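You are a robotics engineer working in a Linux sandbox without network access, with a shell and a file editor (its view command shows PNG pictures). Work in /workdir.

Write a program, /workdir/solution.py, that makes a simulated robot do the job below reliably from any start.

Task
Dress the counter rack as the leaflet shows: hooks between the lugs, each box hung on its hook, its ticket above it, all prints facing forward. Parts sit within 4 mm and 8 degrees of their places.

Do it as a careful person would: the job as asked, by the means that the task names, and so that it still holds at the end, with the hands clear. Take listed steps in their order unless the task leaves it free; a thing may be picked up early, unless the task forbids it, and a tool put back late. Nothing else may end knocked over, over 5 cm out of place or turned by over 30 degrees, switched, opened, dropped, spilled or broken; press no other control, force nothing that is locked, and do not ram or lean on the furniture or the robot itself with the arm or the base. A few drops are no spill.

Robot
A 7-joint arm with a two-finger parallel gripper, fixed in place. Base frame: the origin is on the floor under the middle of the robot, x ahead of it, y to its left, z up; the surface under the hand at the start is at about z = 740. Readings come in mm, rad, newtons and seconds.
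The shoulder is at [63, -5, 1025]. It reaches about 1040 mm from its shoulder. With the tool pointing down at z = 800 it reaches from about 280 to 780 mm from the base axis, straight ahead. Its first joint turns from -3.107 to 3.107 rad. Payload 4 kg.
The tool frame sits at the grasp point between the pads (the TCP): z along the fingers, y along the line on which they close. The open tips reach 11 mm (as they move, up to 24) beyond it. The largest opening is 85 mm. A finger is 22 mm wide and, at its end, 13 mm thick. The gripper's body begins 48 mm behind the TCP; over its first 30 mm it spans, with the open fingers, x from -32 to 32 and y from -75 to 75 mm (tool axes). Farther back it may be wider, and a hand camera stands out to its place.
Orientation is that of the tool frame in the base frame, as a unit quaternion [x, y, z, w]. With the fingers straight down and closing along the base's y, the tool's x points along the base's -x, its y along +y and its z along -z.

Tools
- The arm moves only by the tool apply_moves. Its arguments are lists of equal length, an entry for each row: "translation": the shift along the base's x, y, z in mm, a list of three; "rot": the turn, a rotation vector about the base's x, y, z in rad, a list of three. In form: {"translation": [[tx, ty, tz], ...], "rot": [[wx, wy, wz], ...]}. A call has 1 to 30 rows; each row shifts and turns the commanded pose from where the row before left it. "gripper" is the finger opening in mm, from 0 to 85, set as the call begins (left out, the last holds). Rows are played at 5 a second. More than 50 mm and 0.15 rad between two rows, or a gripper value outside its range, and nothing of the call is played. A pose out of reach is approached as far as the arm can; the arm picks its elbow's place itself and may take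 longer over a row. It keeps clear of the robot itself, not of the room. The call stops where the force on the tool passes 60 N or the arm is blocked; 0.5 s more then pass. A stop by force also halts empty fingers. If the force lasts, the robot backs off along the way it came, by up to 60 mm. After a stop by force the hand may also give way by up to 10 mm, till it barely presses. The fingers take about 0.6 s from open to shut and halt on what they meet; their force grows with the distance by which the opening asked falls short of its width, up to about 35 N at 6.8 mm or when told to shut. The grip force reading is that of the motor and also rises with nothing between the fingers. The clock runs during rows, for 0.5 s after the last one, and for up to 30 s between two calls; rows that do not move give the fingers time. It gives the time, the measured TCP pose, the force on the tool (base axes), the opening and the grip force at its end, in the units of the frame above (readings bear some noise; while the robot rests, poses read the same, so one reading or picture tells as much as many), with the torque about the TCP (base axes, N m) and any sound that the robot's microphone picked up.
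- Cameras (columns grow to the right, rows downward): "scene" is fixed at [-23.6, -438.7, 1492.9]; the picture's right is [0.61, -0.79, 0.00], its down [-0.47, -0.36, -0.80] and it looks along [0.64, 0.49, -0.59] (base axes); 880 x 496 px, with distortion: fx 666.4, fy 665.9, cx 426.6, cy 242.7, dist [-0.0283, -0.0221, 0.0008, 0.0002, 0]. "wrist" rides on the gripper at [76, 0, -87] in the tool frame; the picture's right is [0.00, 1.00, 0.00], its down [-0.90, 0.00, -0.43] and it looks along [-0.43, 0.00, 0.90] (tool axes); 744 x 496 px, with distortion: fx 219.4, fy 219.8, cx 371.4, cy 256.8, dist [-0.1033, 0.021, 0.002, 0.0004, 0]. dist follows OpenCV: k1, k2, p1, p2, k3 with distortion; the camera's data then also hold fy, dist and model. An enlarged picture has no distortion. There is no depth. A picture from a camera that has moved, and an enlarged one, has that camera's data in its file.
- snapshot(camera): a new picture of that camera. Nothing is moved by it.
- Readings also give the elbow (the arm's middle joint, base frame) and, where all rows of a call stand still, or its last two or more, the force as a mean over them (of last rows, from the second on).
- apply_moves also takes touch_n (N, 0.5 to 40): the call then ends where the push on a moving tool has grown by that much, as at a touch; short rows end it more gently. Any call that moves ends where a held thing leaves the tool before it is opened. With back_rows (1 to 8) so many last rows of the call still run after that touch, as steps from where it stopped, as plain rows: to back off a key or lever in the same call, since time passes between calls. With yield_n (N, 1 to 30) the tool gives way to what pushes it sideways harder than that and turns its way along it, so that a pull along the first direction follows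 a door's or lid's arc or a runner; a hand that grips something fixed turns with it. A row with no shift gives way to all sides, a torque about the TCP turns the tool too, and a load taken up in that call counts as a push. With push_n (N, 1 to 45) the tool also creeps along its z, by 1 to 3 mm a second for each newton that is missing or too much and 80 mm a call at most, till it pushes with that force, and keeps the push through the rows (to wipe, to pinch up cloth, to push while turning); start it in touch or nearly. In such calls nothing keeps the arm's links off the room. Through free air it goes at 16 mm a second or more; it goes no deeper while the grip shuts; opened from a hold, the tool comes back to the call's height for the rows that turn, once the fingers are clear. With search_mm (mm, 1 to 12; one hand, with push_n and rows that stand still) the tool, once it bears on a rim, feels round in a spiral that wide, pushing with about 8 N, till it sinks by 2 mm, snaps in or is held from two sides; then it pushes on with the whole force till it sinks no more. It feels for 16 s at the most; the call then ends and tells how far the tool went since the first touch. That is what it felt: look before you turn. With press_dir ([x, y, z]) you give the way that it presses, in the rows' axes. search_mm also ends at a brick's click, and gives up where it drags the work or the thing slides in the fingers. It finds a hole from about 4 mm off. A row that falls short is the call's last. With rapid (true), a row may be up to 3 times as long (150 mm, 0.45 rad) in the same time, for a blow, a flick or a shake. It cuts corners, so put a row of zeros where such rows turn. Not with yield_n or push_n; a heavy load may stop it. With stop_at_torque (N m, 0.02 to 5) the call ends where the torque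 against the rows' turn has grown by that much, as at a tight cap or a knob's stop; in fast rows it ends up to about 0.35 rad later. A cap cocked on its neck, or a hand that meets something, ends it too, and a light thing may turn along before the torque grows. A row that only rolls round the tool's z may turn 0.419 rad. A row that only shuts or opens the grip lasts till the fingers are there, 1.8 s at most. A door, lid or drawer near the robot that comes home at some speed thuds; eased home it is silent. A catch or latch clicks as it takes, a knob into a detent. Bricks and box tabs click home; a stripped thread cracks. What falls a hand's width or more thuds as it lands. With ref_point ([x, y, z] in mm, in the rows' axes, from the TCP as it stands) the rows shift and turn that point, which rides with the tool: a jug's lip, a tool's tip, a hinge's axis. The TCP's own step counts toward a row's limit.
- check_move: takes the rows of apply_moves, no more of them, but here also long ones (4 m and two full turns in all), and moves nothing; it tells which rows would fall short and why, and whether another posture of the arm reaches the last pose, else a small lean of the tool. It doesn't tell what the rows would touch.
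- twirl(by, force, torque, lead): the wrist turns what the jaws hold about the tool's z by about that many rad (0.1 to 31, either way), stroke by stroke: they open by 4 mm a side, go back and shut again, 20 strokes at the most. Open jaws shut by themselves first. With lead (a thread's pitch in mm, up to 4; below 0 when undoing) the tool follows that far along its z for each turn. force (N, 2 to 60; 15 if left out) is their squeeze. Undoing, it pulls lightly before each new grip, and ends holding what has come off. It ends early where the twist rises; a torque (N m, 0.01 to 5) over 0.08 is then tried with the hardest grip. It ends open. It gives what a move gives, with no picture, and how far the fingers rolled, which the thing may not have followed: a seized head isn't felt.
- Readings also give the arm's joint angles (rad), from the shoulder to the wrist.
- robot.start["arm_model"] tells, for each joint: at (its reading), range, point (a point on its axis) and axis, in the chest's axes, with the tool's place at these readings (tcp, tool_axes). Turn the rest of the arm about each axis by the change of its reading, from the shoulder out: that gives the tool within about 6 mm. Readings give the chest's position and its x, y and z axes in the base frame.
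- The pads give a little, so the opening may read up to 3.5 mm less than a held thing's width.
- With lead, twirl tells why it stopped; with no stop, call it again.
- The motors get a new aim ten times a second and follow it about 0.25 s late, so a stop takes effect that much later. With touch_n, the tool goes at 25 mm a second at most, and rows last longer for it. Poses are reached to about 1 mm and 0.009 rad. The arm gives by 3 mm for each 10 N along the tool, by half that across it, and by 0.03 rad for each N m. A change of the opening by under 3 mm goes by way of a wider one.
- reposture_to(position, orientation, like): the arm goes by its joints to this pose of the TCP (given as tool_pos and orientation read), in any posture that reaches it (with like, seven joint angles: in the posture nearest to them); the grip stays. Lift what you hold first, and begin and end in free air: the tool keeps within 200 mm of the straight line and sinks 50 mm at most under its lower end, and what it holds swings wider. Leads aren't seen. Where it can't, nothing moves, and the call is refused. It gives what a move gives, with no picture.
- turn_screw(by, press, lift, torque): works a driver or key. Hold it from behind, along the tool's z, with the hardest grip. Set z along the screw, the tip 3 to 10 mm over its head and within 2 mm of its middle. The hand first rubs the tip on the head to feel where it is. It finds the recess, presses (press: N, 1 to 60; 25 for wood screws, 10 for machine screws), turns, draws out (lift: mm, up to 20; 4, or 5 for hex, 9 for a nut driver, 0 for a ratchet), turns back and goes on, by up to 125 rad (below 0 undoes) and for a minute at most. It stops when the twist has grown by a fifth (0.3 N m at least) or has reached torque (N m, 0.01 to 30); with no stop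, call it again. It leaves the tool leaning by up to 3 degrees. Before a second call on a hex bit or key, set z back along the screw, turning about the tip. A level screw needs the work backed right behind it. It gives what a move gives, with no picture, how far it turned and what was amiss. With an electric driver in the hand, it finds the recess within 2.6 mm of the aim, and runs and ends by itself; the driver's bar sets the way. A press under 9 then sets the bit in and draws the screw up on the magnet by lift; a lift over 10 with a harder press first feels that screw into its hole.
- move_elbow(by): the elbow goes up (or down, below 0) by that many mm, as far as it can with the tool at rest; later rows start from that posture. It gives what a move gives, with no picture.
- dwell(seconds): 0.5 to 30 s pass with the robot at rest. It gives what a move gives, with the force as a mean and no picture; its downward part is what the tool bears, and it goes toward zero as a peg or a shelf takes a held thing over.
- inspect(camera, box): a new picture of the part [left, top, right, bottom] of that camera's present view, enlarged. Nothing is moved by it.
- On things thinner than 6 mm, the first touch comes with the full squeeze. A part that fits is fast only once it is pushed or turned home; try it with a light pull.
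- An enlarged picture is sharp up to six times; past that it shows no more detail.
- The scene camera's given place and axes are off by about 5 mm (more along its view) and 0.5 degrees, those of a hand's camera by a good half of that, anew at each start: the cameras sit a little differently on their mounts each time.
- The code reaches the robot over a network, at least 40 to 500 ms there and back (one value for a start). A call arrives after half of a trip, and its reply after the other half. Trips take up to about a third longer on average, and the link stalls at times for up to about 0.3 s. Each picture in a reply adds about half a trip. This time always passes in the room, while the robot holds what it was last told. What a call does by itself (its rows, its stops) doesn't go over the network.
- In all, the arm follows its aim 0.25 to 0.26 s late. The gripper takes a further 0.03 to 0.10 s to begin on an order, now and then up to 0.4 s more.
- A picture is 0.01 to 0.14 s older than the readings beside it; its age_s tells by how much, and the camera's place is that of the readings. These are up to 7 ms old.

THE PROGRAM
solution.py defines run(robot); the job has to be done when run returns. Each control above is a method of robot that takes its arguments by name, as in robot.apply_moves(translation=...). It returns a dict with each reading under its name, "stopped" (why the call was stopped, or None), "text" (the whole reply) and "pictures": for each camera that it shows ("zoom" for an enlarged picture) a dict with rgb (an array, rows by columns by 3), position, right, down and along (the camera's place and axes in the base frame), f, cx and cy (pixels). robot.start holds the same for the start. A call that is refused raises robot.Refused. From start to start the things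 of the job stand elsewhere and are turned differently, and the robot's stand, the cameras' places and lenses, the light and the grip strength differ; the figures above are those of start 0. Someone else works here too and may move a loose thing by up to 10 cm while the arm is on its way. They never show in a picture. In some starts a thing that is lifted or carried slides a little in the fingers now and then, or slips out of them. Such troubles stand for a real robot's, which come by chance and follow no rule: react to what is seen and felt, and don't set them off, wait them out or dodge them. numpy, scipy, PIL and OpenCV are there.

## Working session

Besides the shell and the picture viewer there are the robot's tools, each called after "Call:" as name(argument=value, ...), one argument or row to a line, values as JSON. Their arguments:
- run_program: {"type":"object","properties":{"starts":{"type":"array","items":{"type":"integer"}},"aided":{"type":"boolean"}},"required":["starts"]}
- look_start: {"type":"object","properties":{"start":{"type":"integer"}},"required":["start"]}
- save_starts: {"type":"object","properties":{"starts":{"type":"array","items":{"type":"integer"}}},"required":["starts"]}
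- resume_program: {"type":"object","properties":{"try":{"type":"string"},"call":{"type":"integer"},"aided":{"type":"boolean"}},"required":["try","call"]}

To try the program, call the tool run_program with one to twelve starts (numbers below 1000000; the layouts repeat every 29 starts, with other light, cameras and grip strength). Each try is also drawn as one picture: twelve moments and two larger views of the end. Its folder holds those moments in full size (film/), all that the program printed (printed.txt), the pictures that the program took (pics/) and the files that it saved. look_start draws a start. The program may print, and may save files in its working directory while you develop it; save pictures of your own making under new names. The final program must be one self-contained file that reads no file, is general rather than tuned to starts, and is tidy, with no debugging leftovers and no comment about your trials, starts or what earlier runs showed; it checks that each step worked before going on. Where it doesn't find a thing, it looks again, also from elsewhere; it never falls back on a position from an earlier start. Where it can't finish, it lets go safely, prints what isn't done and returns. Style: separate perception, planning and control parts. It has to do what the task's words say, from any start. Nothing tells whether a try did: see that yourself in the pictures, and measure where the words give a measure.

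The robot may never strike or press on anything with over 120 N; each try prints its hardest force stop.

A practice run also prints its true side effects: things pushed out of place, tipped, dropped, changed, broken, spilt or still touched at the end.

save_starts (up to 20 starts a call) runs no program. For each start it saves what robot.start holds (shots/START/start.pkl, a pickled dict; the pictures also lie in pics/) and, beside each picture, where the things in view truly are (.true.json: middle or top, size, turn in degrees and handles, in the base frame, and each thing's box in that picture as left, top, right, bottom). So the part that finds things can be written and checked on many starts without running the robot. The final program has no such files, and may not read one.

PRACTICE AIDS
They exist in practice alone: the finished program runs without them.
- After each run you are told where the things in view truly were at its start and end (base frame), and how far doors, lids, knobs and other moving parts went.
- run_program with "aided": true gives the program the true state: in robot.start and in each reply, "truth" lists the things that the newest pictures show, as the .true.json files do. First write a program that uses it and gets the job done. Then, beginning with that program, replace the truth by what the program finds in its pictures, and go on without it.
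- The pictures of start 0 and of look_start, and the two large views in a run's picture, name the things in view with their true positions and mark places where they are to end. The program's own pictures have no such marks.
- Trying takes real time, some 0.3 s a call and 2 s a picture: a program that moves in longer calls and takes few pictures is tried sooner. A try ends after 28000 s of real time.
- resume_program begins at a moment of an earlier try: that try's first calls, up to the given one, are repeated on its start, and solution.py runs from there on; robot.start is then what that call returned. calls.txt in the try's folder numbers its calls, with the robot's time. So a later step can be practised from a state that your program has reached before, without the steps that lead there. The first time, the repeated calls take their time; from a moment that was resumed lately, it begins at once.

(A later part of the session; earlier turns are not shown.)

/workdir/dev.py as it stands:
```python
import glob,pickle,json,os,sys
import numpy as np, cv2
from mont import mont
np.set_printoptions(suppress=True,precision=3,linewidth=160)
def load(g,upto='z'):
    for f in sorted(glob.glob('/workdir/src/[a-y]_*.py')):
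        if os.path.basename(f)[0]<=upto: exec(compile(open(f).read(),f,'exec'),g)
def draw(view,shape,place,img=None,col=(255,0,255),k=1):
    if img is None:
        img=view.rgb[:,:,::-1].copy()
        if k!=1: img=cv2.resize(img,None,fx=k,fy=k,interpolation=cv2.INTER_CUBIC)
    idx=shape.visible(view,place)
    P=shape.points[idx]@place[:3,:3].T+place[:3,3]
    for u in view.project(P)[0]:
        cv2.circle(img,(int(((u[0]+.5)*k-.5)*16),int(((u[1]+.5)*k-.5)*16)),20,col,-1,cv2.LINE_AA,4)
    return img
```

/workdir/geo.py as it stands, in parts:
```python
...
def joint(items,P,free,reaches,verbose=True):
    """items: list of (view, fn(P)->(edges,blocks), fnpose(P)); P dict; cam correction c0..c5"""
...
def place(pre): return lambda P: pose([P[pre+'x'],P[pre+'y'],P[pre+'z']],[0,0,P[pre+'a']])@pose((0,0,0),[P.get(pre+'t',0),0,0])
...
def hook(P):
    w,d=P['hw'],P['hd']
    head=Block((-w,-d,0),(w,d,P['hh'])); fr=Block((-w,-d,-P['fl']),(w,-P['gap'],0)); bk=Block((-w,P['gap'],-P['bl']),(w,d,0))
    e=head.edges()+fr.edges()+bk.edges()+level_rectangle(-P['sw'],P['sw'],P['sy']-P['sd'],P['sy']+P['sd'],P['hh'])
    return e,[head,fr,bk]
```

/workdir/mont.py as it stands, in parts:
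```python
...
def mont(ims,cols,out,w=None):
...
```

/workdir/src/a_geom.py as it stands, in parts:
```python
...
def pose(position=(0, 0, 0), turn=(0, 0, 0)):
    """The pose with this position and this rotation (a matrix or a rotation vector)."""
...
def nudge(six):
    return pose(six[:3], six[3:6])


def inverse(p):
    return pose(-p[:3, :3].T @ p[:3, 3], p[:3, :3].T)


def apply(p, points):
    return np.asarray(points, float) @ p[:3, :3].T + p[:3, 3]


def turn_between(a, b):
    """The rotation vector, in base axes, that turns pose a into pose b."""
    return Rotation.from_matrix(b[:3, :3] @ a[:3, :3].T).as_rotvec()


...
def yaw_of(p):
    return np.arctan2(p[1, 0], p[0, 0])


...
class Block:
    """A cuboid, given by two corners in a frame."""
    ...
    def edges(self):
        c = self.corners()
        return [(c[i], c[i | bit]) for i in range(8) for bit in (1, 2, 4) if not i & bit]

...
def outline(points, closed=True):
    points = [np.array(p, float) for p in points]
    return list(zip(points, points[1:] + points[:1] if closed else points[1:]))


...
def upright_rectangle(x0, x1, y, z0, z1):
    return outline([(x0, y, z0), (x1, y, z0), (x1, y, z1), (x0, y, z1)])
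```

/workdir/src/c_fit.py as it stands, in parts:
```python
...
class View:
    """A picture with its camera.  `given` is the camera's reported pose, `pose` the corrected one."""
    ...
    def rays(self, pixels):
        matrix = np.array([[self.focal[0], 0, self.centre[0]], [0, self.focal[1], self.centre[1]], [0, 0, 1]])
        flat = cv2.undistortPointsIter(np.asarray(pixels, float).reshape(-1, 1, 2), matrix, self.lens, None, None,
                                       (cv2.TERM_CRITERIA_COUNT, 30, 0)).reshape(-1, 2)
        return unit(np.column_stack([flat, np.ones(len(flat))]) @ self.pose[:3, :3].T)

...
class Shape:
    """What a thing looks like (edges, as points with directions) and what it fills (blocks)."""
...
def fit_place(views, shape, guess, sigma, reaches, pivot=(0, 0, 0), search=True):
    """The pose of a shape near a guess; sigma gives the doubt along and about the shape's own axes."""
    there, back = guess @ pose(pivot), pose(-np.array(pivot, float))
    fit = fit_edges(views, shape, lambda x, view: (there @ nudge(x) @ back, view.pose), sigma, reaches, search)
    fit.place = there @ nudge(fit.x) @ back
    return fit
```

Call:
run_program(
  starts=[0],
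  aided=true,
)

```text
start 0: the program ran to its end; ended at 48 s after 52 calls; force stops 0; side effects: none; picture: runs/008_start0/film.png
truly, at the start (base frame, mm): display hook middle [578.0, 370.0, 787.0], turned -86.0 degrees; crayon box middle [618.0, -196.0, 797.0], turned -47.0 degrees; hook ticket middle [733.0, -241.0, 770.0], turned -114.0 degrees; display hook middle [581.0, 316.0, 787.0], turned -86.0 degrees; chalk box middle [522.0, 117.0, 793.0], turned 42.0 degrees; hook ticket middle [763.0, -255.0, 770.0], turned -114.0 degrees; display hook middle [585.0, 262.0, 787.0], turned -86.0 degrees; paper clip box middle [448.0, -50.0, 784.0], turned -100.0 degrees; hook ticket middle [698.0, -226.0, 770.0], turned -114.0 degrees; hook holder middle [600.0, 317.0, 768.0], turned -86.0 degrees; number two tile middle [480.0, 527.0, 776.0], turned -90.0 degrees; number one tile middle [552.0, 553.0, 776.0], turned -90.0 degrees; number five tile middle [480.0, 579.0, 776.0], turned -90.0 degrees; number nine tile middle [552.0, 605.0, 776.0], turned -90.0 degrees; number three tile middle [480.0, 631.0, 776.0], turned -90.0 degrees; tile holder middle [516.0, 605.0, 750.0], turned -90.0 degrees
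truly, at the end (base frame, mm): display hook middle [578.0, 370.0, 787.0], turned -86.0 degrees; crayon box middle [618.0, -196.0, 797.0], turned -47.0 degrees; hook ticket middle [733.0, -241.0, 770.0], turned -114.0 degrees; display hook middle [581.0, 316.0, 787.0], turned -86.0 degrees; chalk box middle [522.0, 117.0, 793.0], turned 42.0 degrees; hook ticket middle [763.0, -255.0, 770.0], turned -114.0 degrees; display hook middle [585.0, 262.0, 787.0], turned -86.0 degrees; paper clip box middle [448.0, -50.0, 784.0], turned -100.0 degrees; hook ticket middle [698.0, -226.0, 770.0], turned -114.0 degrees; hook holder middle [600.0, 317.0, 768.0], turned -86.0 degrees; number two tile middle [480.0, 527.0, 776.0], turned -90.0 degrees; number one tile middle [552.0, 553.0, 776.0], turned -90.0 degrees; rice wine card middle [687.0, 575.0, 805.0], turned -90.0 degrees; leaflet middle [858.0, 427.0, 873.0], turned -91.0 degrees; counter rack middle [669.0, 45.0, 835.0], turned -90.0 degrees; number five tile middle [480.0, 579.0, 776.0], turned -90.0 degrees
 845.4] err [ 0.3 -0.3  0.5] [-0.001 -0.004 -0.   ] q [ 0.75  0.7   0.13  1.65  0.38  0.46 -0.91] F [-0.5, -0.8, 0.4] 85.1 None
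go 31.9 [581.5 313.6 841.3] err [ 0.3 -0.2  0.7] [-0.001 -0.004 -0.   ] q [ 0.74  0.71  0.13  1.66  0.38  0.44 -0.9 ] F [0.8, 0.2, -0.5] 85.1 None
rest 33.0 [581.5 313.6 841.3] err [0.3 0.  1. ] [-0.001 -0.004 -0.   ] q [ 0.74  0.7   0.13  1.66  0.38  0.44 -0.9 ] F [-0.4, 0.3, -0.2] 85.1 None
go 34.0 [582.3 314.5 845.3] err [ 0.5 -0.3  0.6] [-0.001 -0.004 -0.   ] q [ 0.74  0.7   0.12  1.65  0.37  0.45 -0.9 ] F [0.2, 0.0, -0.1] 85.1 None
rest 35.1 [582.3 314.5 845.3] err [ 0.4 -0.2  0.7] [-0.001 -0.004 -0.   ] q [ 0.74  0.7   0.12  1.65  0.37  0.45 -0.9 ] F [-0.7, 0.2, 0.0] 85.1 None
go 36.1 [583.3 314.  846. ] err [ 0.1 -0.6  0.1] [-0.001 -0.004 -0.   ] q [ 0.74  0.7   0.12  1.65  0.37  0.45 -0.9 ] F [0.6, -0.7, 0.5] 85.1 None
rest 37.2 [583.3 314.  846. ] err [-0.  -0.5  0.1] [-0.001 -0.004 -0.   ] q [ 0.74  0.7   0.12  1.65  0.37  0.45 -0.9 ] F [-0.1, -0.3, -0.9] 85.1 None
go 38.2 [584.1 314.6 845.3] err [ 0.  -0.4  0.3] [-0.001 -0.004 -0.   ] q [ 0.74  0.7   0.12  1.64  0.37  0.46 -0.9 ] F [-0.1, -0.7, 0.0] 85.1 None
rest 39.3 [584.1 314.6 845.3] err [ 0.1 -0.3  0.2] [-0.001 -0.004 -0.   ] q [ 0.74  0.7   0.12  1.64  0.37  0.46 -0.9 ] F [0.4, -0.1, 0.0] 85.1 None
go 40.3 [583.5 314.  844.3] err [ 0.  -0.7  0.1] [-0.001 -0.004 -0.   ] q [ 0.74  0.7   0.12  1.65  0.37  0.45 -0.9 ] F [0.4, 0.9, 0.5] 85.1 None
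rest 41.5 [583.5 314.  844.3] err [ 0.1 -0.6  0.2] [-0.001 -0.004 -0.   ] q [ 0.74  0.7   0.12  1.65  0.37  0.45 -0.9 ] F [-0.5, -0.4, 0.6] 85.1 None
go 42.5 [583.5 314.2 844.6] err [ 0.1 -0.8 -0.1] [-0.001 -0.004 -0.   ] q [ 0.74  0.7   0.12  1.65  0.37  0.45 -0.9 ] F [0.3, 0.2, 0.5] 85.1 None
rest 43.6 [583.5 314.2 844.6] err [ 0.1 -0.8 -0.1] [-0.001 -0.004 -0.   ] q [ 0.74  0.7   0.12  1.65  0.37  0.45 -0.9 ] F [-0.6, 1.1, 0.2] 85.1 None
go 44.6 [583.1 315.  845.9] err [-0.1 -0.5 -0.3] [-0.001 -0.006 -0.   ] q [ 0.74  0.7   0.12  1.65  0.37  0.45 -0.9 ] F [-0.4, 0.0, -0.7] 85.1 None
rest 45.7 [583.1 315.  845.9] err [-0.1 -0.6 -0.5] [-0.001 -0.004 -0.   ] q [ 0.74  0.7   0.12  1.65  0.37  0.45 -0.9 ] F [-0.9, -0.6, -0.1] 85.1 None
go 46.7 [582.8 314.3 844.7] err [ 0.1  0.3 -0.2] [-0.001 -0.004 -0.   ] q [ 0.74  0.7   0.13  1.65  0.37  0.45 -0.9 ] F [-0.3, 0.1, -0.2] 85.1 None
rest 47.8 [582.8 314.3 844.7] err [ 0.2  0.4 -0.1] [-0.001 -0.004 -0.   ] q [ 0.74  0.7   0.13  1.65  0.37  0.45 -0.9 ] F [-0.1, 0.5, 1.2] 85.1 None
```

```bash
cd /workdir; cat > meas5.py <<'E'
from geo import *
L=pickle.load(open('runs/008_start0/log.pkl','rb'))
P=pickle.load(open('tmp/P.pkl','rb'))
C=nudge([2.14,-1.45,1.4,-.0016,-.0039,.0035])
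MOUNT=pose([76.3,0,-86.5],np.array([[0,1,0],[-np.cos(.4451),0,-np.sin(.4451)],[-np.sin(.4451),0,np.cos(.4451)]]).T)
P.update(hw=13,hd=7,hh=17,fl=34,bl=20,gap=4,sw=9.5,sd=2.25,sy=0)
sh=Shape(*hook(P))
G=pose([612,318.5,796],[0,0,np.radians(-86)])
R0=None
for l in L:
    v=View(l['pic'],C); s=l['state']; T=pose(s['tool_pos'],Rotation.from_quat(s['orientation']).as_matrix())
    f=fit_place([v],sh,G,[3,3,.1,.005,.005,.03],[5,3,1.5,1])
    rel=inverse(v.pose)@f.place
    if R0 is None: R0=T[:3,:3]; G=f.place
    T2=pose(T[:3,3],R0)
    print(f.place[:3,3].round(2),(T@MOUNT@C@rel)[:3,3].round(2),(T2@MOUNT@C@rel)[:3,3].round(2),round(np.degrees(yaw_of(f.place)),2),round(f.support,2),T[:3,3],v.given[:3,3],(turn_between(T@MOUNT,v.given)*1000).round(1))
cv2.imwrite('tmp/a.png',draw(v,sh,f.place))
E
time python3 meas5.py
```

```text
[612.65 317.71 796.11] [612.51 318.21 796.17] [612.51 318.21 796.17] -86.86 0.63 [584.2 314.5 844. ] [616.1 316.3 954.7] [ 0.4 -2.2 -0.3]
[612.53 317.81 796.19] [612.4  318.21 796.26] [612.4  318.21 796.26] -86.55 0.76 [584.2 314.5 843.9] [616.1 316.4 954.6] [ 0.4 -2.1 -0.3]
[612.62 317.82 796.22] [612.49 318.21 796.28] [612.49 318.21 796.28] -86.37 0.73 [584.2 314.5 843.9] [616.1 316.4 954.6] [ 0.4 -2.1 -0.3]
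[612.58 317.82 796.22] [612.46 318.21 796.28] [612.46 318.21 796.28] -86.44 0.75 [584.2 314.5 843.9] [616.1 316.4 954.6] [ 0.4 -2.1 -0.3]
[613.1  317.71 796.15] [612.69 317.94 796.12] [612.69 317.94 796.12] -87.7 0.58 [584.5 312.  840.9] [616.7 314.1 951.7] [ 0.2 -2.1 -0.1]
[612.89 317.78 796.24] [612.21 318.19 796.39] [612.21 318.19 796.39] -86.25 0.6 [579.9 316.9 848.4] [612.4 318.8 959. ] [ 0.3 -1.8 -0.1]
[612.82 317.79 796.22] [612.24 318.21 796.19] [612.24 318.21 796.19] -86.76 0.66 [584.1 316.  844.7] [616.5 317.9 955.5] [ 0.3 -1.8 -0.1]
[613.49 317.88 796.15] [612.94 318.29 796.02] [612.94 318.29 796.02] -86.54 0.67 [586.7 316.7 840.8] [619.1 318.6 951.7] [ 0.4 -1.7  0. ]
[613.22 317.87 796.15] [612.95 318.12 796.01] [612.95 318.12 796.01] -86.28 0.76 [586.  310.4 846.8] [618.1 312.5 957.7] [ 0.1 -1.7  0. ]
[612.49 317.74 796.21] [612.21 318.04 796.17] [612.21 318.04 796.17] -86.5 0.55 [580.8 316.8 845.9] [612.9 318.8 956.7] [ 0.4 -1.8  0. ]
[612.87 317.78 796.2 ] [612.49 318.2  795.96] [612.49 318.2  795.96] -87.5 0.71 [581.8 313.6 842.3] [614.  315.5 953.3] [ 0.3 -1.9  0.1]
[612.73 317.63 796.19] [612.34 318.11 796.26] [612.34 318.11 796.26] -86.75 0.73 [582.7 314.3 846. ] [614.9 316.1 956.7] [ 0.5 -1.9  0. ]
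[612.8  317.65 796.2 ] [612.4  318.16 796.16] [612.4  318.16 796.16] -87.42 0.72 [583.3 313.5 846.1] [615.5 315.3 956.9] [ 0.3 -1.9 -0.2]
[612.76 317.8  796.21] [612.23 318.08 796.18] [612.23 318.08 796.18] -87.08 0.72 [584.2 314.3 845.5] [616.5 316.3 956.3] [ 0.5 -2.1 -0.1]
[612.75 317.86 796.18] [612.39 317.81 795.95] [612.39 317.81 795.95] -87.59 0.76 [583.6 313.4 844.5] [615.8 315.7 955.5] [ 0.7 -1.7 -0.2]
[612.8  317.86 796.2 ] [612.44 317.81 795.96] [612.44 317.81 795.96] -87.42 0.71 [583.6 313.4 844.5] [615.8 315.7 955.5] [ 0.7 -1.7 -0.3]
[612.61 317.91 796.23] [612.42 318.03 796.09] [612.42 318.03 796.09] -86.74 0.72 [583.  314.4 845.4] [615.  316.6 956.3] [ 0.2 -1.9 -0.2]
[612.67 317.64 796.23] [612.39 318.33 796.29] [612.39 318.33 796.29] -86.68 0.76 [583.  314.7 844.6] [615.1 316.3 955.3] [ 0.5 -1.8  0.2]
real	0m1.456s
user	0m1.430s
sys	0m0.339s
```

```bash
cd /workdir; cat > meas6.py <<'E'
from geo import *
L=pickle.load(open('runs/007_start0/log.pkl','rb')); L2=pickle.load(open('runs/008_start0/log.pkl','rb'))
V=[View(L[i]['pic']) for i in (0,2,3,4,5)]+[View(L2[0]['pic'])]
P={f'c{i}':x for i,x in enumerate([2.3,-1.45,1.4,-.0016,-.0042,.0035])}
P.update(hw=13,hd=7,hh=17,fl=34,bl=20,gap=4,sw=9.5,sd=2.25,sy=0,hz=796,ht=0.015)
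fr={k:1 for k in 'hw hd hh fl bl gap sw sd sy'.split()}; fr.update(ht=.02,hz=1,ha=.01); P['ha']=np.radians(-86.3)
items=[]
for i,v in enumerate(V):
    for k in range(3): P[f'v{i}{k}']=0; fr[f'v{i}{k}']=.3
    for j in (-1,0,1):
        if i==5 and j: continue
        items.append((v,hook,lambda P,i=i,j=j: pose([P[f'v{i}{k}'] for k in range(3)])@pose([P['hx'],P['hy'],P['hz']],[0,0,P['ha']])@pose([54*j,0,0],[P['ht'],0,0])))
P.update(hx=612.5,hy=318); fr.update(hx=2,hy=2)
P=joint(items,P,fr,[2.5,2,1.5,1,1])
ims=[]
for v in (V[5],V[3],V[1],V[4]):
    im=None
    for w,fs,fp in items:
        if w is v: im=draw(v,Shape(*fs(P)),fp(P),im)
    ims.append(im)
mont(ims,2,'tmp/a.png')
# prong tip by triangulation
def tri(obs):
    A=np.zeros((3,3));b=np.zeros(3)
    for v,u in obs:
        d=v.rays([u])[0]; M=np.eye(3)-np.outer(d,d); A+=M;b+=M@v.eye
    return np.linalg.solve(A,b)
H=pose([P['hx'],P['hy'],P['hz']],[0,0,P['ha']])@pose([0,0,0],[P['ht'],0,0])
print('tip',apply(inverse(H),tri([(V[2],(556,12)),(V[3],(564,293)),(V[4],(537,332))])))
print('bend',apply(inverse(H),tri([(V[2],(510,44)),(V[3],(524,275)),(V[4],(503,297))])))
print('root',apply(inverse(H),tri([(V[2],(316,226)),(V[3],(272,275)),(V[1],(371,189))])))
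E
time python3 meas6.py
```

```text
med res [0.89, 0.54, 0.81, 0.45, 0.4, 0.52, 0.81, 0.4, 0.63, 0.63, 0.53, 0.74, 0.82, 0.79, 0.3, 0.61]
{'hw': 12.96, 'hd': 7.15, 'hh': 17.3, 'fl': 33.34, 'bl': 17.93, 'gap': 3.93, 'sw': 9.58, 'sd': 2.18, 'sy': 0.03, 'ht': 0.0106, 'hz': 796.7, 'ha': -1.5105, 'v00': -0.12, 'v01': 0.37, 'v02': 0.08, 'v10': -0.27, 'v11': 0.51, 'v12': -0.15, 'v20': -0.15, 'v21': -0.11, 'v22': 0.09, 'v30': 0.13, 'v31': -0.99, 'v32': 0.29, 'v40': 0.53, 'v41': -0.17, 'v42': 0.08, 'v50': 0.0, 'v51': 0.05, 'v52': 0.84, 'hx': 612.99, 'hy': 317.54}
tip [ -0.308 -67.99  -22.611]
bend [ -0.291 -59.145 -26.382]
root [ -0.471  -7.857 -27.472]
real	0m9.275s
user	0m12.157s
sys	0m0.734s
```

View /workdir/tmp/a.png

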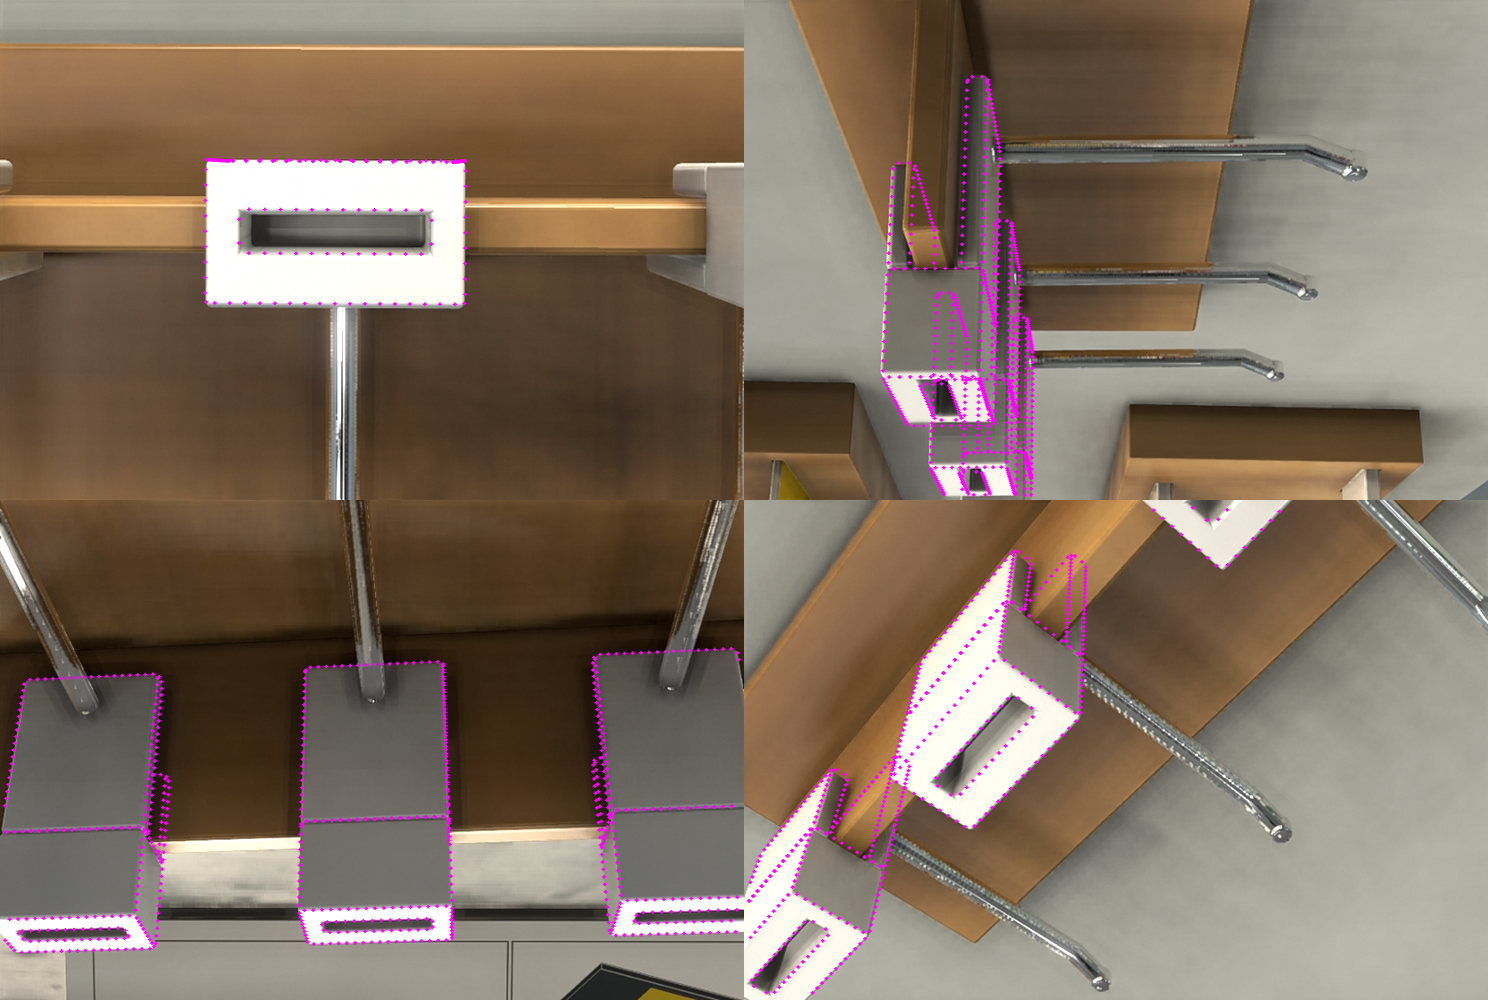

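```bash
cd /workdir; cat > meas7.py <<'E'
from geo import *
L=pickle.load(open('runs/007_start0/log.pkl','rb')); V=[View(l['pic']) for l in L]
P={f'c{i}':x for i,x in enumerate([2.3,-1.45,1.4,-.0016,-.0042,.0035])}
P.update(tw=18,tt=14.5,t1=15,th=26,ow=7.5,o0=6,o1=15,o2=19)
fr={k:1 for k in 'tw tt t1 th ow o0 o1 o2'.split()}
def box(n,w,d):
    def f(P):
        h=P[n+'h']; b=Block((-w/2,-d/2,0),(w/2,d/2,h))
        e=b.edges()+outline([(x,0,h+z) for x,z in [(-P['tw'],0),(P['tw'],0),(P['tw'],P['t1']),(P['tt'],P['th']),(-P['tt'],P['th']),(-P['tw'],P['t1'])]])
        e+=outline([(x,0,h+z) for x,z in [(-P['ow'],P['o0']),(P['ow'],P['o0']),(P['ow'],P['o1']),(0,P['o2']),(-P['ow'],P['o1'])]])
        return e,[b]
    return f
items=[]
for n,w,d,H,x,y,a,ids in [('g',50,22,106,522,117,42,(20,21,22,23)),('b',52,22,88,448,-50,-100,(24,25,26)),('r',54,18,114,618,-196,-47,(27,28,29))]:
    P.update({n+'h':H-26,n+'x':x,n+'y':y,n+'z':740,n+'a':np.radians(a)}); fr.update({n+'h':1,n+'x':1,n+'y':1,n+'a':.01}); f=box(n,w,d)
    items+=[(V[i],f,place(n)) for i in ids]
def tick(P):
    b=Block((-27,-P['kd'],0),(27,P['kd'],P['kh']))
    return b.edges()+upright_rectangle(-P['yw'],P['yw'],-P['kd'],P['y0'],P['y1'])+outline([(-27,-P['kd'],P['ys']),(27,-P['kd'],P['ys'])],False),[b]
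P.update(kd=1.5,kh=36,yw=18,y0=2,y1=19,ys=20); fr.update({k:1 for k in 'kd kh yw y0 y1 ys'.split()})
for n,x,y,t in [('k',698,-226,.04),('l',733,-241,-.04),('m',763,-255,-.04)]:
    P.update({n+'x':x,n+'y':y,n+'z':759,n+'a':np.radians(-114),n+'t':0}); fr.update({n+'x':1,n+'y':1,n+'a':.01,n+'t':.05,n+'z':1})
    items+=[(V[i],tick,place(n)) for i in ((30,31) if n=='k' else (31,))]
P=joint(items,P,fr,[4,3,2.5,2,1.5,1])
ims=[]
for i in (21,28,30,31):
    im=None
    for w,fs,fp in items:
        if w is V[i]: im=draw(w,Shape(*fs(P)),fp(P),im)
    ims.append(im)
mont(ims,2,'tmp/a.png',600)
E
time python3 meas7.py
```

```text
med res [1.05, 0.57, 0.83, 0.93, 0.55, 0.51, 1.5, 0.87, 0.48, 0.91, 0.32, 0.19, 0.49, 0.33]
{'tw': 18.12, 'tt': 14.16, 't1': 15.17, 'th': 26.1, 'ow': 7.58, 'o0': 5.96, 'o1': 14.97, 'o2': 19.32, 'gh': 80.11, 'gx': 522.12, 'gy': 116.44, 'ga': 0.7357, 'bh': 62.0, 'bx': 448.04, 'by': -50.77, 'ba': -1.7393, 'rh': 88.75, 'rx': 618.29, 'ry': -196.36, 'ra': -0.8372, 'kd': 1.29, 'kh': 36.14, 'yw': 20.75, 'y0': -0.01, 'y1': 20.58, 'ys': 20.55, 'kx': 698.17, 'ky': -225.88, 'ka': -1.9933, 'kt': 0.0465, 'kz': 759.17, 'lx': 731.95, 'ly': -241.31, 'la': -1.9945, 'lt': -0.0518, 'lz': 758.88, 'mx': 763.71, 'my': -255.65, 'ma': -1.9942, 'mt': 0.0423, 'mz': 758.85}
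real	0m10.060s
user	0m13.374s
sys	0m0.764s
```

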